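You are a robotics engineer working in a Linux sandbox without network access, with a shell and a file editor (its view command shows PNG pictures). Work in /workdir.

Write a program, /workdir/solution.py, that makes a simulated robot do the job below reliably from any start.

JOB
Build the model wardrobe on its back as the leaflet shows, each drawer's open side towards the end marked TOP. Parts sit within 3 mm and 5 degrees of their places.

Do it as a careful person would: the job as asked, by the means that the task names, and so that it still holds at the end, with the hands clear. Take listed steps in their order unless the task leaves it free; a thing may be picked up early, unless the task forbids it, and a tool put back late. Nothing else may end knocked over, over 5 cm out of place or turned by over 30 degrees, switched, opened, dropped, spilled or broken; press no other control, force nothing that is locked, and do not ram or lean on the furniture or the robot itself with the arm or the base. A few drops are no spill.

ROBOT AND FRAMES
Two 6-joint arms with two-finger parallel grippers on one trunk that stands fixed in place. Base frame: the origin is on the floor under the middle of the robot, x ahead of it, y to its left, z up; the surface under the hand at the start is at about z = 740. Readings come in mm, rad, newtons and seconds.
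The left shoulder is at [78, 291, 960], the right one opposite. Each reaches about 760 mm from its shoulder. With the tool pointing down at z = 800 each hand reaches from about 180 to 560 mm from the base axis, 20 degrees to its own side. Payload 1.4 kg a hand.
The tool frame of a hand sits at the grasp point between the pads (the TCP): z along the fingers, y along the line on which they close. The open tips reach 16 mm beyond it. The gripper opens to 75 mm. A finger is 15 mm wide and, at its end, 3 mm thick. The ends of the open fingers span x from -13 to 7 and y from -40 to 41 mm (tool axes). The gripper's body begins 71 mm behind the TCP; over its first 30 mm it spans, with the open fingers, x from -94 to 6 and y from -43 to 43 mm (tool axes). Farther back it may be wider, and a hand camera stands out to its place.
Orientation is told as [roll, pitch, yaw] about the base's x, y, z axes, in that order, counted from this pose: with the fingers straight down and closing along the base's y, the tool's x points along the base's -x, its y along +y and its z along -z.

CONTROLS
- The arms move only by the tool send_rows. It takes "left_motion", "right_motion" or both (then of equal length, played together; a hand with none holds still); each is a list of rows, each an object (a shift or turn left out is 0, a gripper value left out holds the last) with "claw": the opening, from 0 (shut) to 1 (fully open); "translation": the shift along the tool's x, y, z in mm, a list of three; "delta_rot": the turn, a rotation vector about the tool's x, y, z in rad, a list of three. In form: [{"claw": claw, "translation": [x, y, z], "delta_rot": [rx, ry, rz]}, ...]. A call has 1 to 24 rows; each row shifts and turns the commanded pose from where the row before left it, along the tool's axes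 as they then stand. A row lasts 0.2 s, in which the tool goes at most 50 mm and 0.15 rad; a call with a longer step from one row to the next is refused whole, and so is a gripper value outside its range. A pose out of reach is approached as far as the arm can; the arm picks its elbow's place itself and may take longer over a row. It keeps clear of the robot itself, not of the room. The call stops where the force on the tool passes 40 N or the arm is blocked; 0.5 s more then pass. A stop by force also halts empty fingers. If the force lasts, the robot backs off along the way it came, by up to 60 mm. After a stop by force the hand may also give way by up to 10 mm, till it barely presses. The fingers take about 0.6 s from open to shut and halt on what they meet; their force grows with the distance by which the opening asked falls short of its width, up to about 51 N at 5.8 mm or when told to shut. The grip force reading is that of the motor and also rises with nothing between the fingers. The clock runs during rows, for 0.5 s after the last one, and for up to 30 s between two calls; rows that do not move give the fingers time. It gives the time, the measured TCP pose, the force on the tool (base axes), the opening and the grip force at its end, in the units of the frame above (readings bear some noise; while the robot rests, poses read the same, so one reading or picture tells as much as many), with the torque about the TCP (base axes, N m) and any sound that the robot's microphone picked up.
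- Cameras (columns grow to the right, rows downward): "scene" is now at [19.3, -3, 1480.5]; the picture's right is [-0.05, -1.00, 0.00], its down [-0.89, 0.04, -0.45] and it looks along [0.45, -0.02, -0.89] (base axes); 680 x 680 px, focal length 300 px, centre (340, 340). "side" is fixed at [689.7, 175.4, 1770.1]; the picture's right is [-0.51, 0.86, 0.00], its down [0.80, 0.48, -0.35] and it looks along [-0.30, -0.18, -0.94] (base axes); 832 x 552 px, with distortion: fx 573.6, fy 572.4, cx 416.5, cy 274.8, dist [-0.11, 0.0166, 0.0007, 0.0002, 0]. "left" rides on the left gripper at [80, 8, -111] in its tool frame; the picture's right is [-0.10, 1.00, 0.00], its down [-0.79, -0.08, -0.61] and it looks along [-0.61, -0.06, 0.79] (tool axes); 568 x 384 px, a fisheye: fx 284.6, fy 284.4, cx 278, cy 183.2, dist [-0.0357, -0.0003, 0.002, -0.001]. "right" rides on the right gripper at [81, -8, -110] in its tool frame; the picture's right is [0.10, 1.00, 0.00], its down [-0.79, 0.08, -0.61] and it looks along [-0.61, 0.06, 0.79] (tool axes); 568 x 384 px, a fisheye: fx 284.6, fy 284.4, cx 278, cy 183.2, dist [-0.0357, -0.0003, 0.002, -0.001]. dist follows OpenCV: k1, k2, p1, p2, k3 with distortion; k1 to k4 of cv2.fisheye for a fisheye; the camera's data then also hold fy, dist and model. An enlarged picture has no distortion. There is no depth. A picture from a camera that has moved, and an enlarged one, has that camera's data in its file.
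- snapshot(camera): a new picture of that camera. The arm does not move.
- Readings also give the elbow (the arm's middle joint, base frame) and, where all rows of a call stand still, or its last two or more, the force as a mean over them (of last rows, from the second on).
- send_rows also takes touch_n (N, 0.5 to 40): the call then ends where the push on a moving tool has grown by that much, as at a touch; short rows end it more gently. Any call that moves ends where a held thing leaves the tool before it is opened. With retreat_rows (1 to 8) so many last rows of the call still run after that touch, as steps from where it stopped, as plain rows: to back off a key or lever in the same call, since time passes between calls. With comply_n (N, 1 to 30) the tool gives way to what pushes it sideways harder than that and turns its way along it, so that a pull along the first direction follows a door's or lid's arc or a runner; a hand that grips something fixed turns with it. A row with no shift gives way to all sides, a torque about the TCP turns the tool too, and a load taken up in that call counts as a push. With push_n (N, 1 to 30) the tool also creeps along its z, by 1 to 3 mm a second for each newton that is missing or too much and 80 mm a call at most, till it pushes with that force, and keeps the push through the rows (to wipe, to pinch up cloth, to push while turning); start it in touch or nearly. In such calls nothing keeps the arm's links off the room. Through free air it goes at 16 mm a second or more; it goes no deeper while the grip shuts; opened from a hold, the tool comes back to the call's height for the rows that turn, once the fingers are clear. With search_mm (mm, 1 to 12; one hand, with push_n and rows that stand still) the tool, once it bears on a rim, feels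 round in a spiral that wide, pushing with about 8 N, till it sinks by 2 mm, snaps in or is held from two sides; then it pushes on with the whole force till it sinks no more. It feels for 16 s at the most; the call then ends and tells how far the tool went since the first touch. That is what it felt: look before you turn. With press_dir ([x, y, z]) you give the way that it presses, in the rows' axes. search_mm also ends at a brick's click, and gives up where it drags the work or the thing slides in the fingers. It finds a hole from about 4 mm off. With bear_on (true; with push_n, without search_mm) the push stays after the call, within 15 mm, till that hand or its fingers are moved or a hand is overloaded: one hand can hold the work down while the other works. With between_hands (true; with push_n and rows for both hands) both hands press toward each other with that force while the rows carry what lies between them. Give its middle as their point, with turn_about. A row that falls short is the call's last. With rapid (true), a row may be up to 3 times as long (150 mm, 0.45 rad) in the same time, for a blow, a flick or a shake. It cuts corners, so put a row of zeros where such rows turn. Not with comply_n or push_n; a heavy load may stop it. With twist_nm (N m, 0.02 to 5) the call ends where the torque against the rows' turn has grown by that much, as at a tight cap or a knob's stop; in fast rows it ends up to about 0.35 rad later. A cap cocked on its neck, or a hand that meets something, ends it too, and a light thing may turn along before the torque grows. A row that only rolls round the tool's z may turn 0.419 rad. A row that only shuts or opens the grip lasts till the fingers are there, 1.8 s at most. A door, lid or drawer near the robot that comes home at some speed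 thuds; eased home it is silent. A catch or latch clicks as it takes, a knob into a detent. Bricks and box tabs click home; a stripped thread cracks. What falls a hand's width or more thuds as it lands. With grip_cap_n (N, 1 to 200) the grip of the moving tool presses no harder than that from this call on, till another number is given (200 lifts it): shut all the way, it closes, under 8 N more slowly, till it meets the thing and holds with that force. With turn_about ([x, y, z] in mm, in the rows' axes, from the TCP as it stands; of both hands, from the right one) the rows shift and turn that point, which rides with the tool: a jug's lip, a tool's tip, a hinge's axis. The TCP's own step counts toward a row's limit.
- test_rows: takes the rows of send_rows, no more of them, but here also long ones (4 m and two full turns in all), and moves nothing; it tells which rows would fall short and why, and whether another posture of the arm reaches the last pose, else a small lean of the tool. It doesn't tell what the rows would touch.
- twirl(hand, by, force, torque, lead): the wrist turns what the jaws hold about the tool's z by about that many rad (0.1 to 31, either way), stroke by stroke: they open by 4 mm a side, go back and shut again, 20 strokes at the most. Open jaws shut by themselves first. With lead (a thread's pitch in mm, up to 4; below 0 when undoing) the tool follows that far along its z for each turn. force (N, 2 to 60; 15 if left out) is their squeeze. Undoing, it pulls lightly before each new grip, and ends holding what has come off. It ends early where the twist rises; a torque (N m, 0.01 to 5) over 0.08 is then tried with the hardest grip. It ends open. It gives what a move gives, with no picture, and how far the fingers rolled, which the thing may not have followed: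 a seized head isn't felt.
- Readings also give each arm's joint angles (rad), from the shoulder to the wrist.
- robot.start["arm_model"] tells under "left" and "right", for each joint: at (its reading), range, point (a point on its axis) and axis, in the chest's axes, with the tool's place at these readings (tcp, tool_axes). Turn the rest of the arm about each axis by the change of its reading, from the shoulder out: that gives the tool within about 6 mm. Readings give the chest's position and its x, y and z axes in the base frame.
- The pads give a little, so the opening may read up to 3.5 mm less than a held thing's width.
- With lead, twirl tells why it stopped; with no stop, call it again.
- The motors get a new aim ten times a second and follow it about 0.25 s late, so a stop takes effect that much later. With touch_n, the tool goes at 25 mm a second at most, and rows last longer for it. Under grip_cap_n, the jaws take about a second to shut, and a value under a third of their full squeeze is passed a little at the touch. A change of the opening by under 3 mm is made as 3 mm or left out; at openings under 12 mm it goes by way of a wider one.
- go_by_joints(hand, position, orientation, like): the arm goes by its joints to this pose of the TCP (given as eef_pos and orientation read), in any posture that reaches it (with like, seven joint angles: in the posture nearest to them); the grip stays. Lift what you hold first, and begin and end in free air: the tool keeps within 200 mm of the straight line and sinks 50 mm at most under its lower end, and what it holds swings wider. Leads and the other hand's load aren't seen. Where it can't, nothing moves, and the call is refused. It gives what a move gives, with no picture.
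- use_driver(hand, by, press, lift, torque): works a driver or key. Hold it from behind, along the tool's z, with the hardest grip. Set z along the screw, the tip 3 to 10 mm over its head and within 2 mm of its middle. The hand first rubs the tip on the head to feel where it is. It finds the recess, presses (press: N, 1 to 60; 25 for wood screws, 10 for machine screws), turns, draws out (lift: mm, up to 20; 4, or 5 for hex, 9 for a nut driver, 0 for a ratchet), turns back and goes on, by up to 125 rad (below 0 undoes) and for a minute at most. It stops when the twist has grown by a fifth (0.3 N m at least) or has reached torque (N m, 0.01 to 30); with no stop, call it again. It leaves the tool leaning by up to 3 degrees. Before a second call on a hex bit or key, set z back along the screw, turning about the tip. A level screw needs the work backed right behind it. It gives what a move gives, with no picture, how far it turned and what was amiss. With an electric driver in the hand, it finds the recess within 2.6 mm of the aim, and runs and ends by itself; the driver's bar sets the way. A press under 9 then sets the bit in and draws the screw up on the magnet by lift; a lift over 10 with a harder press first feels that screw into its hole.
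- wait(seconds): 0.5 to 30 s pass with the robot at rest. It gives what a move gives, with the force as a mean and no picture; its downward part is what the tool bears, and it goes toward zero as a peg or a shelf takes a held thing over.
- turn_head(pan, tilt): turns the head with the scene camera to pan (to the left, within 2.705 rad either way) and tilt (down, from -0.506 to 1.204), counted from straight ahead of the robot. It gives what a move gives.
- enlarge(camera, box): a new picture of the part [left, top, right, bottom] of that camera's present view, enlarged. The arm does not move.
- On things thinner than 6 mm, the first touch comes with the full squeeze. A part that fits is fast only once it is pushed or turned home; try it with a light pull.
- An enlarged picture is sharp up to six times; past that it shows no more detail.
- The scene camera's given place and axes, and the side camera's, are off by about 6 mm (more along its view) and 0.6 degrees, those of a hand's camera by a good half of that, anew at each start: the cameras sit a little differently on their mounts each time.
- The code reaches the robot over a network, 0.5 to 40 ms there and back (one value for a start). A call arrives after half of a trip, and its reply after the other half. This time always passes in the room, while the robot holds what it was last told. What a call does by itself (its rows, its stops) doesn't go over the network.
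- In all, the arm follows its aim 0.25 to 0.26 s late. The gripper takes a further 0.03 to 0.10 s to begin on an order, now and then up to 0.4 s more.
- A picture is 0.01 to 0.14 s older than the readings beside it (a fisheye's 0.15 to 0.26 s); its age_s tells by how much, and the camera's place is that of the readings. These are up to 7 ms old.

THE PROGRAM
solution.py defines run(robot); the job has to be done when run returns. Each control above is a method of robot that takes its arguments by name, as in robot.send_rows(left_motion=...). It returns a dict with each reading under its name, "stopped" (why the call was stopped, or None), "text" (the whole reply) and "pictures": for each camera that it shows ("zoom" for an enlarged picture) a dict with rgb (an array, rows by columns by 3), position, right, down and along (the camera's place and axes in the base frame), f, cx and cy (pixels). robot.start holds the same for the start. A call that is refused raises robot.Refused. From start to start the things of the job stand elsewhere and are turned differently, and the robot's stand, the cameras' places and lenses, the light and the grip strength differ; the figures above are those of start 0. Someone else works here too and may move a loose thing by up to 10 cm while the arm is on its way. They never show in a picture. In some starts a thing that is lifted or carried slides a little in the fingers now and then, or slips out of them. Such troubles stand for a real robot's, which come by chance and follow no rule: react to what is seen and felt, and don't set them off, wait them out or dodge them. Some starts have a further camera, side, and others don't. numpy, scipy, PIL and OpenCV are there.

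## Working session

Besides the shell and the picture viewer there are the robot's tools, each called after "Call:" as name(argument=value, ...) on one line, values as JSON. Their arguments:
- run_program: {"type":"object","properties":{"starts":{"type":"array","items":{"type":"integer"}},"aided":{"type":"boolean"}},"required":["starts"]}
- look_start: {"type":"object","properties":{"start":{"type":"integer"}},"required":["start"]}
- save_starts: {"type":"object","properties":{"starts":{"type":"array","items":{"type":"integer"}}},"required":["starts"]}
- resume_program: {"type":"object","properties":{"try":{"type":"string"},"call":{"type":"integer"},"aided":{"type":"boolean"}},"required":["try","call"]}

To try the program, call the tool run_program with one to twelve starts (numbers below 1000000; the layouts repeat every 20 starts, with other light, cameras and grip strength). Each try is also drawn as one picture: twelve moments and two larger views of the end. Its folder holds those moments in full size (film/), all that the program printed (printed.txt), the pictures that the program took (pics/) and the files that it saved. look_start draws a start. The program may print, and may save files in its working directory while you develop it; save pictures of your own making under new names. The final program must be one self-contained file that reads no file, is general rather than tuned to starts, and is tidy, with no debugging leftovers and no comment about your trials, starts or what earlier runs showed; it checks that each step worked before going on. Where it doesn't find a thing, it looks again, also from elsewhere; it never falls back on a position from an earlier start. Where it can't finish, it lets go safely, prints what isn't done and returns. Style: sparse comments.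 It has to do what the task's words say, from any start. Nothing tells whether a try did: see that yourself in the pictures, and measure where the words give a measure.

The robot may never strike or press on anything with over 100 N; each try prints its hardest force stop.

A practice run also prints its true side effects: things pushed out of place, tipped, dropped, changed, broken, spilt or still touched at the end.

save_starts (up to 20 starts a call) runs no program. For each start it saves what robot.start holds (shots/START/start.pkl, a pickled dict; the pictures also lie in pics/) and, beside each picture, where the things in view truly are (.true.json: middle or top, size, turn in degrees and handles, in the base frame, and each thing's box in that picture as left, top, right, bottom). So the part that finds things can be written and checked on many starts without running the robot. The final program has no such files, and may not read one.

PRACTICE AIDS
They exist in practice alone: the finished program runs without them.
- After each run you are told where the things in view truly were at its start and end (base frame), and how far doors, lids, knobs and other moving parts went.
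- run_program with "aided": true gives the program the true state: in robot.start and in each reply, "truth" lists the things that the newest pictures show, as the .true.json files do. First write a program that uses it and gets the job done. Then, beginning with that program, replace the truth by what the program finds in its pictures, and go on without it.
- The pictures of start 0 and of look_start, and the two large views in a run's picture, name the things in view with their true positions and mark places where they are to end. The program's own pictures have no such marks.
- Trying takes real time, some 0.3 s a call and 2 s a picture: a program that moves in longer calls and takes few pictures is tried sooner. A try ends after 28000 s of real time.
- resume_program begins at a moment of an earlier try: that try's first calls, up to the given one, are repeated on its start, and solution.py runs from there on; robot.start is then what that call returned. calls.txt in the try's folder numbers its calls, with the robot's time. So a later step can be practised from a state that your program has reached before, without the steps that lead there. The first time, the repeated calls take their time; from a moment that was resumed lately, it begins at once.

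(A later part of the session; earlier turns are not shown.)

View /tmp/a.png

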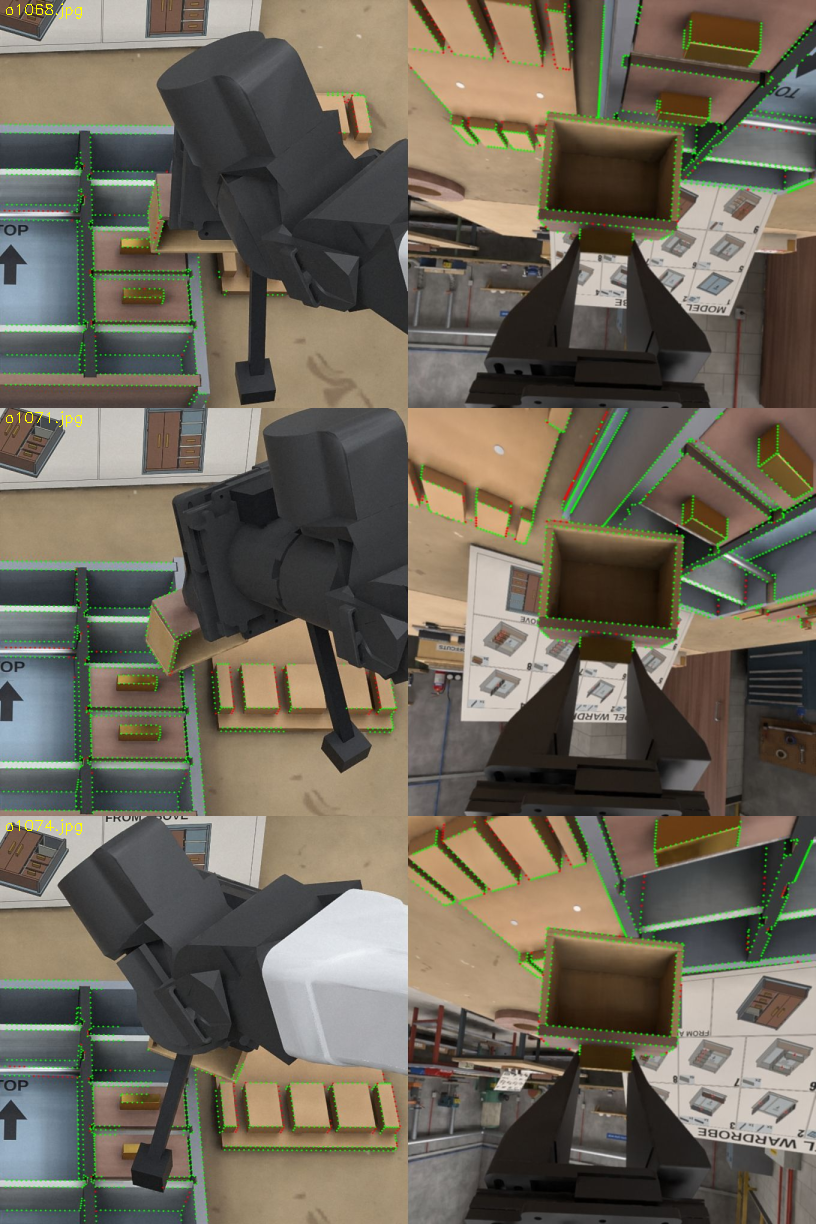

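```bash
cd /workdir; grep -h "facing" runs/0*/log.txt | awk '{print $5, $6}' | sort -k2 -n | tr '\n' ';'; echo; cat dev/wipes.py; python3 dev/wipes.py 022_start6 022_start7 022_start8 022_start10 | cut -c1-230
```

```text
12.0 -0.25;11.0 -0.09;16.0 -0.06;13.0 0.0;15.0 0.0;10.0 0.1;18.0 0.11;19.0 0.11;15.0 0.13;21.0 0.14;11.0 0.18;11.0 0.18;12.0 0.25;16.0 0.25;18.0 0.28;1 0.29;-1 0.3;1 0.3;-1 0.31;12.0 0.33;15.0 0.33;-1 0.36;74.0 0.39;10.0 0.4;1 0.41;1 0.43;1 0.43;1 0.44;1 0.45;20.0 0.45;1 0.47;1 0.49;1 0.51;19.0 0.53;16.0 0.56;12.0 0.58;-1 0.66;-1 0.67;10.0 0.7;1 0.73;1 0.77;1 0.77;1 0.77;1 0.77;1 0.77;1 0.78;1 0.79;1 0.79;1 0.79;-1 0.8;1 0.8;1 0.8;1 0.8;61.0 0.8;1 0.81;1 0.82;11.0 0.82;15.0 0.87;11.0 0.91;-1 0.92;13.0 0.92;49.0 0.92;-1 0.93;-1 0.93;-1 0.93;-1 0.94;-1 0.94;80.0 0.94;-1 0.95;57.0 0.95;15.0 1.0;11.0 1.09;22.0 1.09;22.0 1.18;13.0 1.69;
import sys,re,numpy as np
for run in sys.argv[1:]:
    print('==',run); cur=None; out=[]; plan=''
    def flush():
        if cur: print(cur,' '.join(out))
    for l in open('/workdir/runs/%s/log.txt'%run):
        w=l.split()
        if len(w)<4: continue
        arr=lambda:[np.array(x.split(),float) for x in re.findall(r'\[([^\]]*)\]',l)]
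        if w[3]=='PLAN': plan=' '.join(w[4:]).split(' [')[0]
        if w[3]=='hover': flush(); cur='%4s %-18s'%(w[0],re.sub(r' [\d.]+$','',plan)); out=[]
        if w[3]=='line': out.append('.')
        if w[3]=='wipe': e=arr()[0]; out.append('w%s(%.1f,%.1f)'%('+' if w[4]=='1' else '-',e[0],e[1]))
        if w[3]=='work':
            g,s,e=arr()[:3]; k=0 if g[2]>0 else 1
            out.append('%s%.1f'%('ab'[k],e[1+3*k]))
        if w[3] in('down','bottom','centre','door'): out.append(w[3][:2])
        if w[3] in('TROUBLE','UNSEATED','GONE'): out.append('<'+' '.join(w[3:12])[:40]+'>')
    flush()
== 022_start6
  70 hanging side left  . a0.4 . b0.2
 123 drawer side right  . a-0.3 . . b0.3
 207 roof right         . . w-(1.9,-0.2) w-(1.6,-0.1) . . . b-0.4 do ce do <TROUBLE the hanging side leans>
 292 roof right         . . . w-(2.1,-0.2) w-(1.5,-0.0) . . b0.2 do do do
 405 floor right        . . w+(0.9,0.2) . b-0.0 do do do
 461 divider right      . . w+(0.6,1.3) . . b0.8 do do
 516 rail left          . . w+(1.0,0.2) . b-0.1 do
 569 long shelf left    . . w+(2.2,0.3) w+(0.8,0.0) . b-0.2 do
 623 long shelf left    . . w+(1.3,-0.3) . b-0.5 do
 672 short shelf right  . . w+(2.4,0.1) . b-0.3 do
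 720 short shelf right  . . w+(2.3,0.2) . b-0.1 do
 770 short shelf right  . . w+(2.1,0.1) . b0.5 do
 822 short shelf right  . . w+(2.1,0.2) . . b0.2 do
 910 drawer right       . a-0.4 . b-1.2 . b0.4 do
1006 drawer right       . . a1.0 . . b-1.4 . b0.7 do <TROUBLE the drawer's open side doesn't s> <TROUBLE the drawer's open side doesn't s> <TROUBLE the drawer's open side doesn't s> <TROUBLE the drawer's open side doesn't s> <TROU
== 022_start7
  76 hanging side left  . . a-1.2 . . . . b-1.1 b-1.0 b-1.0 b0.6 . b-0.4 b0.2
 200 drawer side right  . a2.0 a2.1 a-0.4 . . b0.5
 289 roof right         . . w-(1.7,-0.1) . . . . <TROUBLE the roof has come out of its slo>
 348 roof right         . . w-(2.2,-0.2) w-(2.0,-0.1) . . w-(2.6,0.5) w-(1.0,0.1) . . . . b0.1 do do do
 471 floor left         . . w-(1.0,0.1) . . b1.8 do do do
 541 divider right      . . w-(2.6,-0.4) w-(2.3,-2.4) . w-(2.5,-0.3) w-(1.9,-0.0) . w-(1.9,-0.1) w-(1.6,0.1) . . b1.8 do do bo
 625 rail left          . . w+(1.1,0.2) . b-0.3 do
 674 long shelf left    . . w+(2.4,0.3) w+(1.7,0.2) . b-0.1 do
 732 long shelf left    . . w+(2.4,0.2) w+(2.4,0.1) . . w+(2.8,0.2) w+(2.3,0.1) . . w+(3.2,0.3) w+(2.3,0.1) . . w+(2.5,3.0) <TROUBLE the long shelf doesn't find its >
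 797 long shelf left    . . w+(2.6,0.2) w+(2.3,0.4) . . w+(1.6,0.5) . b-0.1 do
 859 short shelf right  . . w+(2.0,0.1) . b-0.3 do
 909 short shelf right  . . w+(2.5,-0.1) . b-0.2 do
 958 short shelf right  . . w+(2.6,0.1) w+(2.4,0.2) . . . . b0.2 do
1032 short shelf right  . . w+(2.3,0.2) . b-0.2 do <TROUBLE the drawer is not where it was>
1107 drawer right       . . . a-0.0 . b-2.4 . b-0.7 do
1214 drawer right       . . a-0.2 . . b-1.7 . . . b-0.7 do <TROUBLE the right arm stopped in row 7 (> <TROUBLE the drawer's open side doesn't s>
1375 drawer right       . . a-0.3 . . . b-0.5 . b0.3 do
1473 door left          . a3.2 . b1.7 do do do
1555 door left          . . a3.5 a2.7 . b3.7 do do do do do do <UNSEATED door [-0.21 -3.17 4.34 -5.35 0.>
== 022_start8
  67 hanging side left  . a-0.2 . . b-0.1 b0.3
 136 drawer side right  . . . . a-0.3 . . b0.3 b-0.1
 234 roof right         . . w-(2.0,-0.0) w-(2.1,0.1) . w-(3.3,-0.2) w-(1.8,0.1) . . w-(2.8,1.0) w-(1.8,0.1) . . w-(3.4,-0.2) w-(3.2,-0.1) <TROUBLE the roof doesn't find its slot>
 313 roof right         . . w-(1.5,0.4) . . . . b-0.9 do do do
 423 floor left         . . w+(0.7,-0.3) . . . . b0.1 do do do <TROUBLE the right arm stopped in row 6 (> <UNSEATED divider [-0.34 -0.01 5.94 0.37 > <TROUBLE the divider is not where it was> <UNSEATED divider [ 0.37 0.73 5.23 0.94
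== 022_start10
  64 hanging side left  . a-0.3 . b0.2 b-0.5
 121 drawer side right  . a-0.3 . . . . b0.1
 223 roof right         . . w-(0.9,0.1) . . . b0.2 do do do
 330 floor right        . . w+(1.7,0.0) . . . b-0.5 do do do
 400 divider right      . . w+(3.4,3.4) . . w+(1.9,1.7) w+(-0.0,1.5) . . b0.3 do do
 475 rail left          . . w+(1.8,0.7) . . . . b0.5 do
 549 long shelf left    . . w+(1.7,0.1) . . b0.0 do
 604 long shelf left    . . w+(1.1,-0.3) . b-0.9 do
 658 short shelf right  . . w+(2.1,-0.1) . b-0.3 do
 708 short shelf right  . . w+(2.3,0.1) . b-0.0 do
 760 short shelf right  . . w+(2.0,0.3) . b-0.1 do
 809 short shelf right  . . w+(3.2,-0.8) w+(2.2,0.3) . b0.1 do
 894 drawer right       . . a-0.5 . b-2.2 . . b0.1 do
 961 drawer right       . . a-0.5 . b-2.2 . b0.1 do <TROUBLE the drawer's open side doesn't s> <TROUBLE the drawer's open side doesn't s> <TROUBLE the drawer's open side doesn't s> <TROUBLE the drawer's open side doesn't s> <TROUB
```

```bash
cd /workdir; awk '$1>=207 && $1<=270' runs/022_start6/log.txt | grep -v "improve\|obs top" | cut -c1-200; echo; awk '$1>=289 && $1<=340' runs/022_start7/log.txt | grep -v "improve\|obs top" | cut -c1-200; echo;  awk '$1>=313 && $1<=380' runs/022_start8/log.txt | grep -v "improve\|obs top" | cut -c1-200
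```

```text
 207  350  50 hover [  7.48   4.92  26.91   5.06 -24.74  38.24]
 212  356  51 line up [ 7  6 21] [  6.35   4.39   6.15   3.88 -24.95  20.28] [ 0.09 -0.31  0.03 -0.39] [-0.7 -1.6 -0.5]
 215  361  51 line up [ 7 -6  9] [  6.22   5.6   -5.38   3.72 -23.84   8.81] [ 0.05 -0.3   0.   -0.39] [ 0.5  0.1 -0.1]
 219  367  51 wipe -1 0.5 [  1.89  -0.21  -7.14  -2.28 -29.26   7.69] [-1.74 -0.33 -0.11 -0.41] [-2.4 -0.7 -1. ]
 222  371  51 wipe -1 -1 [  1.65  -0.12  -8.04  -4.33 -30.11   5.47] [-3.4  -0.33  0.01 -0.34] [-2.  -0.4 -1.8]
 232  384  52 line up [-0.7 -6.   5. ] [ 0.34 -0.09 -8.47 -4.98  0.8   1.8 ] [-4.96 -0.37  0.1  -0.39] [ 1.1  0.4 -0.5]
 241  392  52 line up [-0.7 -6.   5. ] [ 0.26 -0.36 -6.5  -5.59  0.63  4.08] [-5.53 -0.36  0.05 -0.43] [ 0.9  0.6 -0.8]
 250  404  53 line up [-0.7 -6.   5. ] [ 0.25  0.07 -5.24 -6.97 -0.08  5.34] [-6.83 -0.4   0.13 -0.4 ] [-0.8 -0.4 -1.1]
 253  410  53 work in [-0.7 -8.  -5. ] [0. 0.] [ 0.3  -0.24 -9.77 -3.57 -0.42 -6.38] [-3.78 -0.29  0.06 -0.44] [-1.3 -1.6 -1.1]
 256  416  53 down -28 [  1.29   0.02 -28.98  -3.1    1.15 -29.8 ] [-3.17  0.36  1.22 -0.4 ] [-0.6 -0.8  0.8]
 261  423  54 centre [ -0.16   0.35 -30.87  -4.97   0.39 -31.84] [ 0.02  0.24  4.82 -0.45] [ 2.3  0.4 -1. ]
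 264  427  54 down -44 [ -0.05   0.33 -44.7   -8.66   1.21 -45.32] [ 0.06  0.42  8.67 -0.35] [-0.2 -0.5 -0.9]
 264  427  54 TROUBLE the hanging side leans
 264  427  54 CHECKPOINT [2 1]

 289  446  53 hover [  5.46   9.54  27.39   2.78 -21.89  37.69]
 295  454  53 line up [ 7  6 21] [  7.24   3.8    4.29   4.72 -24.6   18.84] [0.23 0.33 0.33 0.33] [-0.9 -0.2 -1.5]
 299  460  53 line up [ 7 -6  9] [  6.73   4.2   -5.9    4.09 -25.21   8.54] [0.21 0.35 0.3  0.32] [ 0.2  0.8 -0.5]
 303  467  54 wipe -1 0.5 [  1.67  -0.09  -7.29  -1.11 -30.06   7.34] [0.11 0.12 0.27 0.36] [-1.1 -0.4 -1.2]
 313  479  54 line up [-0.7 -6.   5. ] [ 0.15  0.34 -6.82 -2.77 -1.26  4.59] [-2.32  0.36  0.28  0.34] [ 0.9  0.3 -0.5]
 317  484  54 line up [-0.7 -6.   5. ] [ 0.    0.24 -4.37 -2.45 -2.26  7.11] [-1.86  0.38  0.27  0.28] [-0.1  0.  -0.9]
 326  493  55 line up [-0.7 -6.   5. ] [ 0.33  0.34 -6.96 -0.46 -1.39  3.87] [-0.26  0.36  0.26  0.29] [ 0.4 -1.   0.2]
 335  504  55 line up [-0.7 -6.   5. ] [ 3.25  0.63 -7.46  2.73  1.94  3.21] [0.02 0.26 0.26 0.27] [2.1 1.1 0.4]
 335  504  55 TROUBLE the roof has come out of its slot
 335  504  55 CHECKPOINT [2 1]

 313  509  60 hover [  2.39   2.04  19.5   -0.38 -26.86  28.23]
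 318  514  61 line up [ 7  6 21] [  7.42   5.32   6.32   4.37 -23.83  19.88] [-0.24 -0.26  0.34 -0.37] [ 1.5  0.6 -0.7]
 326  521  61 line up [ 7 -6  9] [  8.31   4.    -4.49   5.49 -22.36  11.07] [-0.21 -0.25  0.37 -0.37] [-1.2 -0.7 -1. ]
 330  527  61 wipe -1 0.5 [  1.54   0.39  -5.54  -1.6  -28.88   9.24] [-0.29 -0.25  0.28 -0.34] [-0.4  0.  -0.9]
 336  535  62 line up [-0.7 -6.   5. ] [ 0.28 -0.16 -7.01 -2.49 -2.38  4.74] [-2.1  -0.3   0.33 -0.4 ] [ 2.   0.4 -1.1]
 340  539  62 line up [-0.7 -6.   5. ] [ 0.24 -0.21 -7.37 -2.03  1.26  4.13] [-1.61 -0.31  0.34 -0.4 ] [ 1.7  0.5 -0.4]
 344  543  62 line up [-0.7 -6.   5. ] [ 0.26  0.18 -6.53 -1.84  1.2   5.41] [-1.43 -0.34  0.33 -0.41] [ 0.3  0.1 -1.9]
 348  547  62 line up [-0.7 -6.   5. ] [ 0.25 -0.07 -5.84 -2.23  0.3   6.51] [-1.77 -0.35  0.35 -0.4 ] [-0.1  0.8 -2.2]
 351  551  63 work in [-0.7 -8.  -5. ] [0. 0.] [  0.41   0.22 -10.2   -3.32  -0.94  -6.74] [-3.34 -0.25  0.36 -0.38] [-1.3 -0.8 -1. ]
 354  555  63 down -28 [ -0.04  -0.13 -27.01  -0.32   0.27 -26.21] [-0.03  0.36  0.26 -0.43] [-0.3 -0.7 -0.1]
 357  559  64 down -44 [ -0.1    0.28 -42.83  -0.75   0.17 -43.32] [-0.45  0.37  0.2  -0.47] [-0.6  0.  -0.4]
 360  563  64 down -54 [  0.     0.22 -52.54  -0.55   0.18 -52.62] [-0.37  0.43  0.17 -0.45] [ 0.9  0.5 -1.1]
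 364  567  64 settle roof [  0.93 176.  ] [ 0.06  0.24  0.22 -0.04 -0.02 -0.12]
 368  572  65 built 1.00/201 1.00/138 0.98/183
 369  573  65 CHECKPOINT [3 0]
 369  573  65 PLAN floor left 6.97 [-2.55  0.   56.87] [ 0.17  0.   -0.98] [0. 1. 0.]
 373  578  66 pick floor 35.03 [  0.91 247.  ] [  5.01  -3.7  -65.92   0.49  -0.29   0.04]
 376  582  67 pick floor 0 [  0.96 263.  ] [  0.88  -0.39 -37.18   0.17  -0.3    0.15]
```

```bash
cd /workdir; grep -E "facing -?1 " runs/0*/log.txt | cut -c6-80 | tr '\n' ';'; echo; ls dev; sed -n 1,400p src/b_vision.py | grep -n "def \|^class " 
```

```text
019_start9/log.txt:  10   21  15 facing 1 0.77;019_start9/log.txt:  10   21  15 facing 1 0.79;019_start9/log.txt:  10   24  18 facing 1 0.8;019_start9/log.txt:  10   29  22 facing 1 0.77;019_start9/log.txt:  10   29  22 facing 1 0.77;019_start9/log.txt:  10   29  22 facing 1 0.79;020_start29/log.txt:  10   32  19 facing 1 0.8;020_start29/log.txt:  10   39  23 facing 1 0.73;020_start29/log.txt:  10   44  27 facing 1 0.77;020_start29/log.txt:  10   44  27 facing 1 0.77;020_start29/log.txt:  10   44  27 facing 1 0.78;020_start3/log.txt:  10   40  22 facing 1 0.8;020_start3/log.txt:  10   48  27 facing 1 0.43;020_start3/log.txt:1239 1672 200 facing -1 0.94;020_start3/log.txt:1335 1817 215 facing -1 0.93;020_start3/log.txt:1421 1965 232 facing -1 0.94;020_start4/log.txt:  10   32  16 facing 1 0.45;020_start4/log.txt:  10   39  20 facing -1 0.66;020_start4/log.txt:  10   39  20 facing -1 0.67;020_start4/log.txt: 982 1274 150 facing -1 0.95;020_start4/log.txt:1072 1403 168 facing -1 0.36;020_start4/log.txt:1163 1562 182 facing -1 0.93;022_start10/log.txt:  10   58  27 facing 1 0.79;022_start10/log.txt: 860 1510 134 facing -1 0.3;022_start10/log.txt: 958 1683 152 facing -1 0.92;022_start6/log.txt: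  10   47  19 facing 1 0.49;022_start6/log.txt:  10   55  23 facing 1 0.47;022_start6/log.txt: 877 1522 137 facing -1 0.31;022_start6/log.txt: 963 1676 152 facing 1 0.3;022_start7/log.txt:  10   47  20 facing 1 0.43;022_start7/log.txt:  10   54  23 facing 1 0.41;022_start7/log.txt:  10   61  27 facing 1 0.81;022_start7/log.txt:1079 1919 181 facing 1 0.44;022_start7/log.txt:1104 1972 185 facing -1 0.93;022_start7/log.txt:1171 2116 203 facing 1 0.29;022_start7/log.txt:1297 2330 231 facing 1 0.82;022_start7/log.txt:1341 2400 242 facing -1 0.8;022_start8/log.txt:  10   43  18 facing 1 0.51;
an1.py
an2.py
an3.py
an4.py
armdraw.py
base0.py
build.sh
carve.py
cfg.json
det1.py
devtools.py
door1.py
exp1.py
exp2.py
exp3.py
exp4.py
exp5.py
exp6.py
face1.py
face2.py
gates.py
geo1.py
geo2.py
geo3.py
geo4.py
geo5.py
kin0.py
lag1.py
lag2.py
lag3.py
lag4.py
lib.py
mont.py
names.py
plan1.py
planes.py
rect.py
resc1.py
rum1.py
stack.py
stuck1.py
tips.py
wipes.py
z.py
5:def camera_pose(picture):
15:class View:
18:    def __init__(self, picture, frame):
24:    def project(self, points):
28:    def inside(self, uv, margin=4):
31:    def colours(self, uv):
38:    def halved(self):
43:    def covered(self, bodies):
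52:class Probes:
55:    def __init__(self, view, wanted, bodies, reach):
61:    def scatter(self, wanted, bodies):
95:    def scan(self):
108:    def linearise(self, frames):
128:    def match(self, shift, width):
136:def nudge(frames, step):
141:def search(views, wanted, bodies, spread, rng, reach=40):
175:class Fit:
178:    def __init__(self, views, wanted, bodies, spread, prior=None, widths=((3.0, 2.0, 1.4), (1.2, 0.8, 0.7))):
201:    def count(self, body=None, view=None):
204:    def tried(self, body):
207:    def support(self, body=None, view=None):
212:    def worth(self):
217:def edge_field(rgb, free):
225:class Survey:
228:    def __init__(self, views, region, known, cell):
235:    def plane(self, z):
249:    def template(bodies):
264:    def spot(self, root, bodies, count, yaws):
293:class Rummage:
296:    def __init__(self, before, after, unsure, half, rng):
315:    def seen_from(self, view, centres, turns, image, blur):
324:        def lookup(P):
331:    def score(self, views, centres, turns, blur):
348:    def guesses(self, floor, count):
362:    def spot(self, views, floor, count):
```

```bash
cd /workdir; grep -h "STOPPED" runs/0*/log.txt | cut -c1-260; awk '$1>=495 && $1<=560' runs/022_start8/log.txt | grep -v "obs top" | cut -c1-170 | head -60
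```

```text
 115  192  40 STOPPED stopped in row 10 (left hand): the held thing left the tool; the commanded pose is now the measured one
1619 2276 241 STOPPED stopped in row 8 (right hand): the force on the tool passed its limit at 40 N (the readings are from after the stop); the commanded pose is now the measured one
1671 2376 246 STOPPED stopped in row 2 (right hand): the force on the tool passed its limit at 40 N (the readings are from after the stop); the commanded pose is now the measured one
1735 2523 253 STOPPED stopped in row 15 (right hand): the force on the tool passed its limit at 40 N (the readings are from after the stop); the commanded pose is now the measured one
1909 2887 292 STOPPED stopped in row 17 (left hand): the held thing left the tool; the commanded pose is now the measured one
1285 2313 226 STOPPED stopped in row 7 (right hand): the held thing left the tool; the commanded pose is now the measured one
 508  783  78 STOPPED stopped in row 6 (right hand): the held thing left the tool; the commanded pose is now the measured one
 497  762  77       improve divider 1686.0 1666.0 [-0.03 -0.07  0.01  0.02  0.    0.01]
 497  763  77       improve short shelf 1686.0 1750.0 [-6.69 -0.03  0.13 -0.02  0.   -0.15]
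 497  763  78 pick divider 35.03 [  0.95 256.  ] [  1.98  -0.67 -67.77  -0.5    0.05  -0.13]
 501  768  78 pick divider 0 [  0.93 252.  ] [  0.91  -0.16 -35.5    0.02  -0.43   0.19]
 504  773  78 pick divider 0 [  0.96 238.  ] [-0.06 -0.31 -0.07  0.08 -0.17  0.1 ]
 506  777  78 gripped 8.4
 508  783  78 STOPPED stopped in row 6 (right hand): the held thing left the tool; the commanded pose is now the measured one
 508  783  78 TROUBLE the right arm stopped in row 6 (right hand): the held thing left the tool; the commanded pose is now the measured one
 508  783  78 CHECKPOINT [4 1]
 519  800  83 discover drawer None [  0.   0. 740.] 0.0
 519  801  83 near? divider [  0.8 152. ] [ -0.7  -21.8   16.09]
 520  807  84       improve hanging side 1141.0 1077.0 [ 0.05 -0.04 -0.1  -0.05 -0.01  0.  ]
 520  807  84       improve drawer side 1141.0 1067.0 [-0.1   0.1   0.19  0.06 -0.    0.  ]
 520  807  84 built 1.00/191 1.00/129 1.00/113 1.00/173 0.80/99
 520  807  84 UNSEATED divider [-0.34 -0.01  5.94  0.37 -0.95  0.07]
 521  808  84 CHECKPOINT [4 0]
 521  808  84 PLAN divider right 0.23 [-1.   0.  55.9] [ 0.  0. -1.] [0. 1. 0.]
 526  817  85       improve divider 1525.0 1568.0 [ 0.01 -0.51 -6.89 -0.46  0.42 -0.02]
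 526  817  85 pick divider 37.9 [ 0.44 68.  ] [ -0.62   1.21 -73.09  -0.56   0.53  -0.2 ]
 528  821  85 TROUBLE the divider is not where it was
 528  821  85 CHECKPOINT [4 1]
 534  830  86       improve divider 1020.0 998.0 [ 0.01  0.04 -0.35  0.07  0.09 -0.03]
 540  840  90 discover drawer None [  0.   0. 740.] 0.0
 540  840  91 near? divider [  0.89 285.  ] [ -0.52 -21.44  16.74]
 541  846  92       improve hanging side 1126.0 1101.0 [-0.01  0.01  0.01  0.01 -0.    0.  ]
 541  846  92       improve drawer side 1126.0 1104.0 [ 0.05  0.16 -0.19  0.15  0.    0.  ]
 541  846  92 built 1.00/192 1.00/130 1.00/115 0.99/176 0.83/118
 541  846  92 UNSEATED divider [ 0.37  0.73  5.23  0.94 -1.22  0.06]
 542  848  92 CHECKPOINT [4 0]
 542  848  92 PLAN divider right 0.23 [-1.   0.  55.9] [ 0.  0. -1.] [0. 1. 0.]
 546  855  92       improve divider 1571.0 1541.0 [  0.25   0.32 -11.97   1.97  -1.58   0.13]
 546  855  93 pick divider 38.43 [ 0.39 56.  ] [  1.38   1.32 -67.45   0.15  -0.04  -0.32]
 548  858  93 TROUBLE the divider is not where it was
 548  858  93 CHECKPOINT [4 1]
 554  870  93       improve divider 1075.0 1169.0 [ 0.31  0.04  2.99  0.02 -0.73  0.  ]
 560  878  96 discover drawer None [  0.   0. 740.] 0.0
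```

```bash
cd /workdir; sed -n 1,216p src/b_vision.py
```

```text
# ---------------------------------------------------------------- fitting models to pictures

def camera_pose(picture):
    T = np.eye(4)
    T[:3, :3] = Rotation.from_matrix(np.array([picture[k] for k in ("right", "down", "along")]).T).as_matrix()
    T[:3, 3] = picture["position"]
    return T


VIVID = np.float32(np.eye(3) + 0.9 * np.outer([1, -1, 0], [1, -1, 0]))


class View:
    """An undistorted picture, with reds set off from greens, and the frame of the camera that took it."""

    def __init__(self, picture, frame):
        self.picture, self.frame, self.f = picture, frame, picture["f"]
        self.centre = np.array([picture["cx"], picture["cy"]]) - 0.5
        self.rgb = cv2.GaussianBlur(cv2.transform(picture["rgb"].astype(np.float32), VIVID), (0, 0), 0.6)
        self.size = np.array(self.rgb.shape[1::-1])

    def project(self, points):
        P = apply(inv(self.frame.world), points)
        return self.centre + self.f * P[..., :2] / np.maximum(P[..., 2:], 1.0)

    def inside(self, uv, margin=4):
        return ((uv > margin) & (uv < self.size - 1 - margin)).all(-1)

    def colours(self, uv):
        uv = np.asarray(uv, np.float32)
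        pairs = uv.reshape(-1, 2)
        pad = np.pad(pairs, ((0, -len(pairs) % 256), (0, 0))).reshape(-1, 256, 2)
        out = cv2.remap(self.rgb, pad, None, cv2.INTER_LINEAR, borderMode=cv2.BORDER_REPLICATE)
        return out.reshape(-1, 3)[:len(pairs)].reshape(uv.shape[:-1] + (3,))

    def halved(self):
        small = cv2.resize(self.picture["rgb"], None, fx=0.5, fy=0.5, interpolation=cv2.INTER_AREA)
        cx, cy = (self.centre + 0.5) / 2
        return View({"rgb": small, "f": self.f / 2, "cx": cx, "cy": cy}, self.frame)

    def covered(self, bodies):
        mask = np.zeros(self.rgb.shape[:2], np.uint8)
        for body in bodies:
            for b in body.shape.boxes:
                corners = apply(body.world, list(itertools.product(*(b + [[-2.5], [2.5]]).T)))
                cv2.fillConvexPoly(mask, cv2.convexHull(np.clip(self.project(corners), -1e4, 1e4).astype(np.int32)), 1)
        return mask > 0


class Probes:
    """Points on the visible edges of some bodies, with the picture's contrast across each."""

    def __init__(self, view, wanted, bodies, reach):
        self.view, self.reach = view, int(reach)
        self.scatter(wanted, bodies)
        if len(self.local):
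            self.scan()

    def scatter(self, wanted, bodies):
        view, eye = self.view, self.view.frame.world[:3, 3]
        rows = [np.zeros((0, 12))]
        for k, body in enumerate(bodies):
            T = body.world
            edges, sharp = body.shape.outline(apply(inv(T), eye))
            if not len(edges):
                continue
            ends = view.project(apply(T, edges))
            seen = (ends.max(1) > 0).all(1) & (ends.min(1) < view.size).all(1)
            count = np.clip(np.linalg.norm(ends[:, 1] - ends[:, 0], axis=1) / 4, 1, 300).astype(int) * seen
            edge = np.repeat(np.arange(len(edges)), count)
            index = np.arange(len(edge)) - np.repeat(np.cumsum(count) - count, count)
            along = edges[edge, 1] - edges[edge, 0]
            local = edges[edge, 0] + along * ((index + 0.5) / count[edge])[:, None]
            use = (body in wanted) & sharp[edge] & ((index % 2 == 0) | (count[edge] < 12))
            along = along / np.linalg.norm(along, axis=1)[:, None]
            rows.append(np.c_[local, apply(T, local), along @ T[:3, :3].T, np.full(len(edge), k), edge + 1000 * k, use])
        rows = np.concatenate(rows)
        rows = rows[view.inside(view.project(rows[:, 3:6]))]
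        rows = rows[~hidden(eye, rows[:, 3:6], bodies)]
        uv = view.project(rows[:, 3:6])
        tangent = view.project(rows[:, 3:6] + 0.2 * rows[:, 6:9]) - uv
        tangent /= np.linalg.norm(tangent, axis=1)[:, None] + 1e-9
        normal = tangent[:, ::-1] * [-1, 1]
        keep = rows[:, 11] > 0
        pairs = cKDTree(uv).query_pairs(3.8, output_type="ndarray")
        for i, j in (pairs.T, pairs.T[::-1]):
            apart = np.abs(((uv[j] - uv[i]) * normal[i]).sum(1))
            keep[i[(rows[i, 10] != rows[j, 10]) & (apart > 0.5) & (np.abs((normal[i] * normal[j]).sum(1)) > 0.7)]] = False
        rows, self.uv, self.normal, self.tangent = rows[keep], uv[keep], normal[keep], tangent[keep]
        self.local, self.edge = rows[:, :3], rows[:, 10].astype(int)
        self.members = {bodies[int(k)]: np.flatnonzero(rows[:, 9] == k) for k in np.unique(rows[:, 9])}

    def scan(self):
        steps = np.arange(-self.reach - 2, self.reach + 3)
        line = self.uv[:, None] + steps[:, None] * self.normal[:, None]
        rgb = sum(self.view.colours(line + s * self.tangent[:, None]) for s in (-2.0, -0.7, 0.7, 2.0)) / 4
        slope = np.linalg.norm(rgb[:, 2:] - rgb[:, :-2], axis=2)
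        left, mid, right = slope[:, :-2], slope[:, 1:-1], slope[:, 2:]
        contrast = mid / (rgb[:, 2:-2].mean(2) + 40)
        peak = (mid >= left) & (mid > right) & (contrast > 0.03)
        self.peak = steps[2:-2] + np.clip(0.5 * (left - right) / np.minimum(left - 2 * mid + right, -1e-6), -0.5, 0.5)
        self.strength = peak * np.minimum((contrast - 0.02) / 0.1, 1.0)
        _, group, size = np.unique(self.edge, return_inverse=True, return_counts=True)
        self.crowd = size[group]

    def linearise(self, frames):
        """How far each probe now lies across its edge from where it was scanned, and the slopes of that."""
        points = np.zeros_like(self.local)
        for body, rows in self.members.items():
            points[rows] = apply(body.world, self.local[rows])
        T = self.view.frame.world
        P = apply(inv(T), points)
        shift = ((self.view.project(points) - self.uv) * self.normal).sum(1)
        pull = np.c_[self.normal, -(self.normal * P[:, :2]).sum(1) / P[:, 2]] * (self.view.f / P[:, 2:]) @ T[:3, :3].T
        J = np.zeros((len(points), 6 * len(frames)))
        for k, frame in enumerate(frames):
            sign = np.full(len(points), -float(frame in self.view.frame.chain()))
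            for body, rows in self.members.items():
                sign[rows] += frame in body.chain()
            if sign.any():
                W = frame.world
                g = pull @ W[:3, :3] * sign[:, None]
                J[:, 6 * k:6 * k + 6] = np.c_[g, np.cross(apply(inv(W), points), g)]
        return shift, J

    def match(self, shift, width):
        miss = self.peak - shift[:, None]
        worth = self.strength * np.exp(-0.5 * (miss / width) ** 2)
        best = worth.argmax(1)
        rows = np.arange(len(best))
        return miss[rows, best], worth[rows, best]


def nudge(frames, step):
    for k, frame in enumerate(frames):
        frame.local = frame.local @ pose(step[6 * k:6 * k + 3], step[6 * k + 3:6 * k + 6])


def search(views, wanted, bodies, spread, rng, reach=40):
    """Move the frames of spread, within about twice their deviations, to where the edges agree best."""
    frames, scale = list(spread), np.concatenate(list(spread.values()))
    slopes, tables = [], []
    for view in views:
        probes = Probes(view, wanted, bodies, reach)
        if len(probes.local):
            J = probes.linearise(frames)[1] * scale
            rows = np.flatnonzero(np.abs(J).max(1) > 0)
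            rows = rng.permutation(rows)[:400]
            slopes.append(J[rows])
            tables.append(probes.strength[rows] / np.sqrt(1 + probes.crowd[rows, None] / 12))
    if sum(map(len, slopes)) < 8:
        return
    J, table = np.float32(np.concatenate(slopes)), np.float32(np.concatenate(tables))
    total = table.max(1).sum() + 1e-6
    table = np.pad(table, ((0, 0), (1, 1)))
    base = np.arange(len(table)) * table.shape[1]
    swing = np.sqrt((J ** 2).sum(1).mean())
    values, axes = np.linalg.eigh(J.T @ J / len(J))
    crowd = np.r_[np.zeros((1, len(scale))), rng.normal(size=(2500, len(scale)))]
    for width in np.geomspace(np.clip(swing / 2.5, 1.5, 7), 1.0, 7):
        soft = np.zeros_like(table)
        for shift in range(-int(2.5 * width), int(2.5 * width) + 1):
            soft = np.maximum(soft, ndimage.shift(table, (0, shift), order=0) * np.exp(-0.5 * (shift / width) ** 2))
        soft[:, [0, -1]] = 0
        cells = np.clip(np.float32(crowd) @ J.T + (reach + 1.5), 0, table.shape[1] - 1).astype(int)
        score = soft.ravel()[cells + base].sum(1) / total - 0.002 * (crowd ** 2).sum(1)
        best = crowd[np.argsort(-score)[:60]]
        jump = axes * np.minimum(0.6, 0.7 * width / np.sqrt(np.maximum(values, 1e-9) * np.sum(values > width ** 2 / 4) + 1e-9))
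        crowd = np.r_[best, np.repeat(best, 16, 0) + rng.normal(size=(960, len(scale))) @ jump.T]
    nudge(frames, best[0] * scale)


class Fit:
    """Least squares on the edges, each frame of spread tied to its prior pose."""

    def __init__(self, views, wanted, bodies, spread, prior=None, widths=((3.0, 2.0, 1.4), (1.2, 0.8, 0.7))):
        self.views, self.frames = views, list(spread)
        frames = self.frames
        prior = {f: f.local.copy() for f in frames} | (prior or {})
        tie = 1 / np.concatenate(list(spread.values())) ** 2
        for stage in widths:
            self.probes = [p for p in (Probes(v, wanted, bodies, 3 * stage[0] + 2) for v in views) if len(p.local)]
            for width in np.repeat(stage, 2):
                H = np.diag(tie)
                g = -tie * np.concatenate([twist(inv(prior[f]) @ f.local) for f in frames])
                for probes in self.probes:
                    shift, J = probes.linearise(frames)
                    miss, worth = probes.match(shift, width)
                    weight = worth / (0.3 ** 2 + probes.crowd * 0.15 ** 2)
                    H += J.T @ (J * weight[:, None])
                    g += J.T @ (weight * miss)
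                nudge(frames, np.linalg.solve(H, g))
        self.tally = {}
        for probes in self.probes:
            miss, worth = probes.match(probes.linearise([])[0], 1.0)
            for body, rows in probes.members.items():
                self.tally[probes.view, body] = np.array([((np.abs(miss[rows]) < 1) & (worth[rows] > 0.1)).sum(), len(rows)])

    def count(self, body=None, view=None):
        return sum((n for (v, b), n in self.tally.items() if body in (None, b) and view in (None, v)), np.zeros(2))

    def tried(self, body):
        return self.count(body)[1]

    def support(self, body=None, view=None):
        """The share of probes that found their edge, and how many did."""
        found, tried = self.count(body, view)
        return found / max(tried, 1), found

    def worth(self):
        found, tried = self.count()
        return 2 * found - tried
```

```bash
cd /workdir; grep -l "held thing left" runs/0*/log.txt; for r in $(grep -l "held thing left" runs/0*/log.txt); do echo "== $r"; grep -B9 "STOPPED.*held thing left" $r | grep -v "improve\|obs top" | cut -c1-150; done; sed -n 505,510p runs/022_start8/calls.txt | cut -c1-200; ls runs/022_start8 | grep -v "^st\|^o[0-9]\|^ck\|^i0"
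```

```text
runs/016_start0/log.txt
runs/020_start4/log.txt
runs/022_start7/log.txt
runs/022_start8/log.txt
== runs/016_start0/log.txt
 101  174  39 pick hanging side 0 [  0.98 256.  ] [ -1.51   1.17 -38.39  -0.01   0.18   0.07]
 108  179  39 pick hanging side 0 [  0.96 302.  ] [ 0.11 -0.1   0.03 -0.15 -0.09 -0.18]
 110  181  39 gripped 8.6
 114  189  40 lifted [  0.99 268.  ] [-0.45  0.14  0.14  0.4  -0.21  0.22]
 115  192  40 STOPPED stopped in row 10 (left hand): the held thing left the tool; the commanded pose is now the measured one
== runs/020_start4/log.txt
1895 2853 290 work in [-2. -6. -7.] [0. 0.] [-0.06 -4.65 -3.33  2.87 -4.77 -0.83] [ 0.95 -0.   -1.99 -0.  ] [-1.2  1.   0.8]
1898 2861 290 work in [-2. -6. -7.] [0.  1.8] [-0.03 -4.99 -2.99  3.1  -4.81 -1.14] [ 1.19 -0.   -1.95 -0.  ] [ 0.4 -0.1  3. ]
1901 2868 291 work in [-2. -6. -7.] [0.  2.7] [-0.02 -5.34 -3.58  3.22 -4.87 -0.83] [ 1.34 -0.   -1.91 -0.  ] [ 1.  -1.   5.1]
1904 2875 291 work in [-2. -6. -7.] [0.  3.6] [ 0.02 -6.22 -3.17  3.37 -4.54 -1.47] [ 1.38 -0.   -1.99 -0.  ] [0.5 0.  4. ]
1904 2875 291 TROUBLE the door doesn't go in
1904 2875 291 CHECKPOINT [16  1]
1909 2887 292 STOPPED stopped in row 17 (left hand): the held thing left the tool; the commanded pose is now the measured one
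== runs/022_start7/log.txt
1269 2297 225 pick drawer 18.74 [  0.91 233.  ] [  3.13   2.91 -49.03   0.77  -1.31  -0.03]
1275 2302 225 pick drawer 0 [  0.89 203.  ] [  1.66  -0.62 -16.31   0.16  -0.7    0.11]
1278 2304 226 pick drawer 0 [  0.84 176.  ] [ 0.21 -1.7  -2.52 -0.16 -0.23 -0.21]
1282 2308 226 pick drawer 0 [  0.82 165.  ] [ 1.07 -1.55  0.91 -0.11 -0.69 -0.43]
1284 2310 226 gripped 31.2
1285 2313 226 STOPPED stopped in row 7 (right hand): the held thing left the tool; the commanded pose is now the measured one
== runs/022_start8/log.txt
 497  763  78 pick divider 35.03 [  0.95 256.  ] [  1.98  -0.67 -67.77  -0.5    0.05  -0.13]
 501  768  78 pick divider 0 [  0.93 252.  ] [  0.91  -0.16 -35.5    0.02  -0.43   0.19]
 504  773  78 pick divider 0 [  0.96 238.  ] [-0.06 -0.31 -0.07  0.08 -0.17  0.1 ]
 506  777  78 gripped 8.4
 508  783  78 STOPPED stopped in row 6 (right hand): the held thing left the tool; the commanded pose is now the measured one
505 562.5 s send_rows
506 564.2 s send_rows
507 566.1 s send_rows
508 567.6 s send_rows
509 568.8 s send_rows
510 569.9 s send_rows
calls.txt
film
film.png
log.txt
pics
printed.txt
solution.py
```

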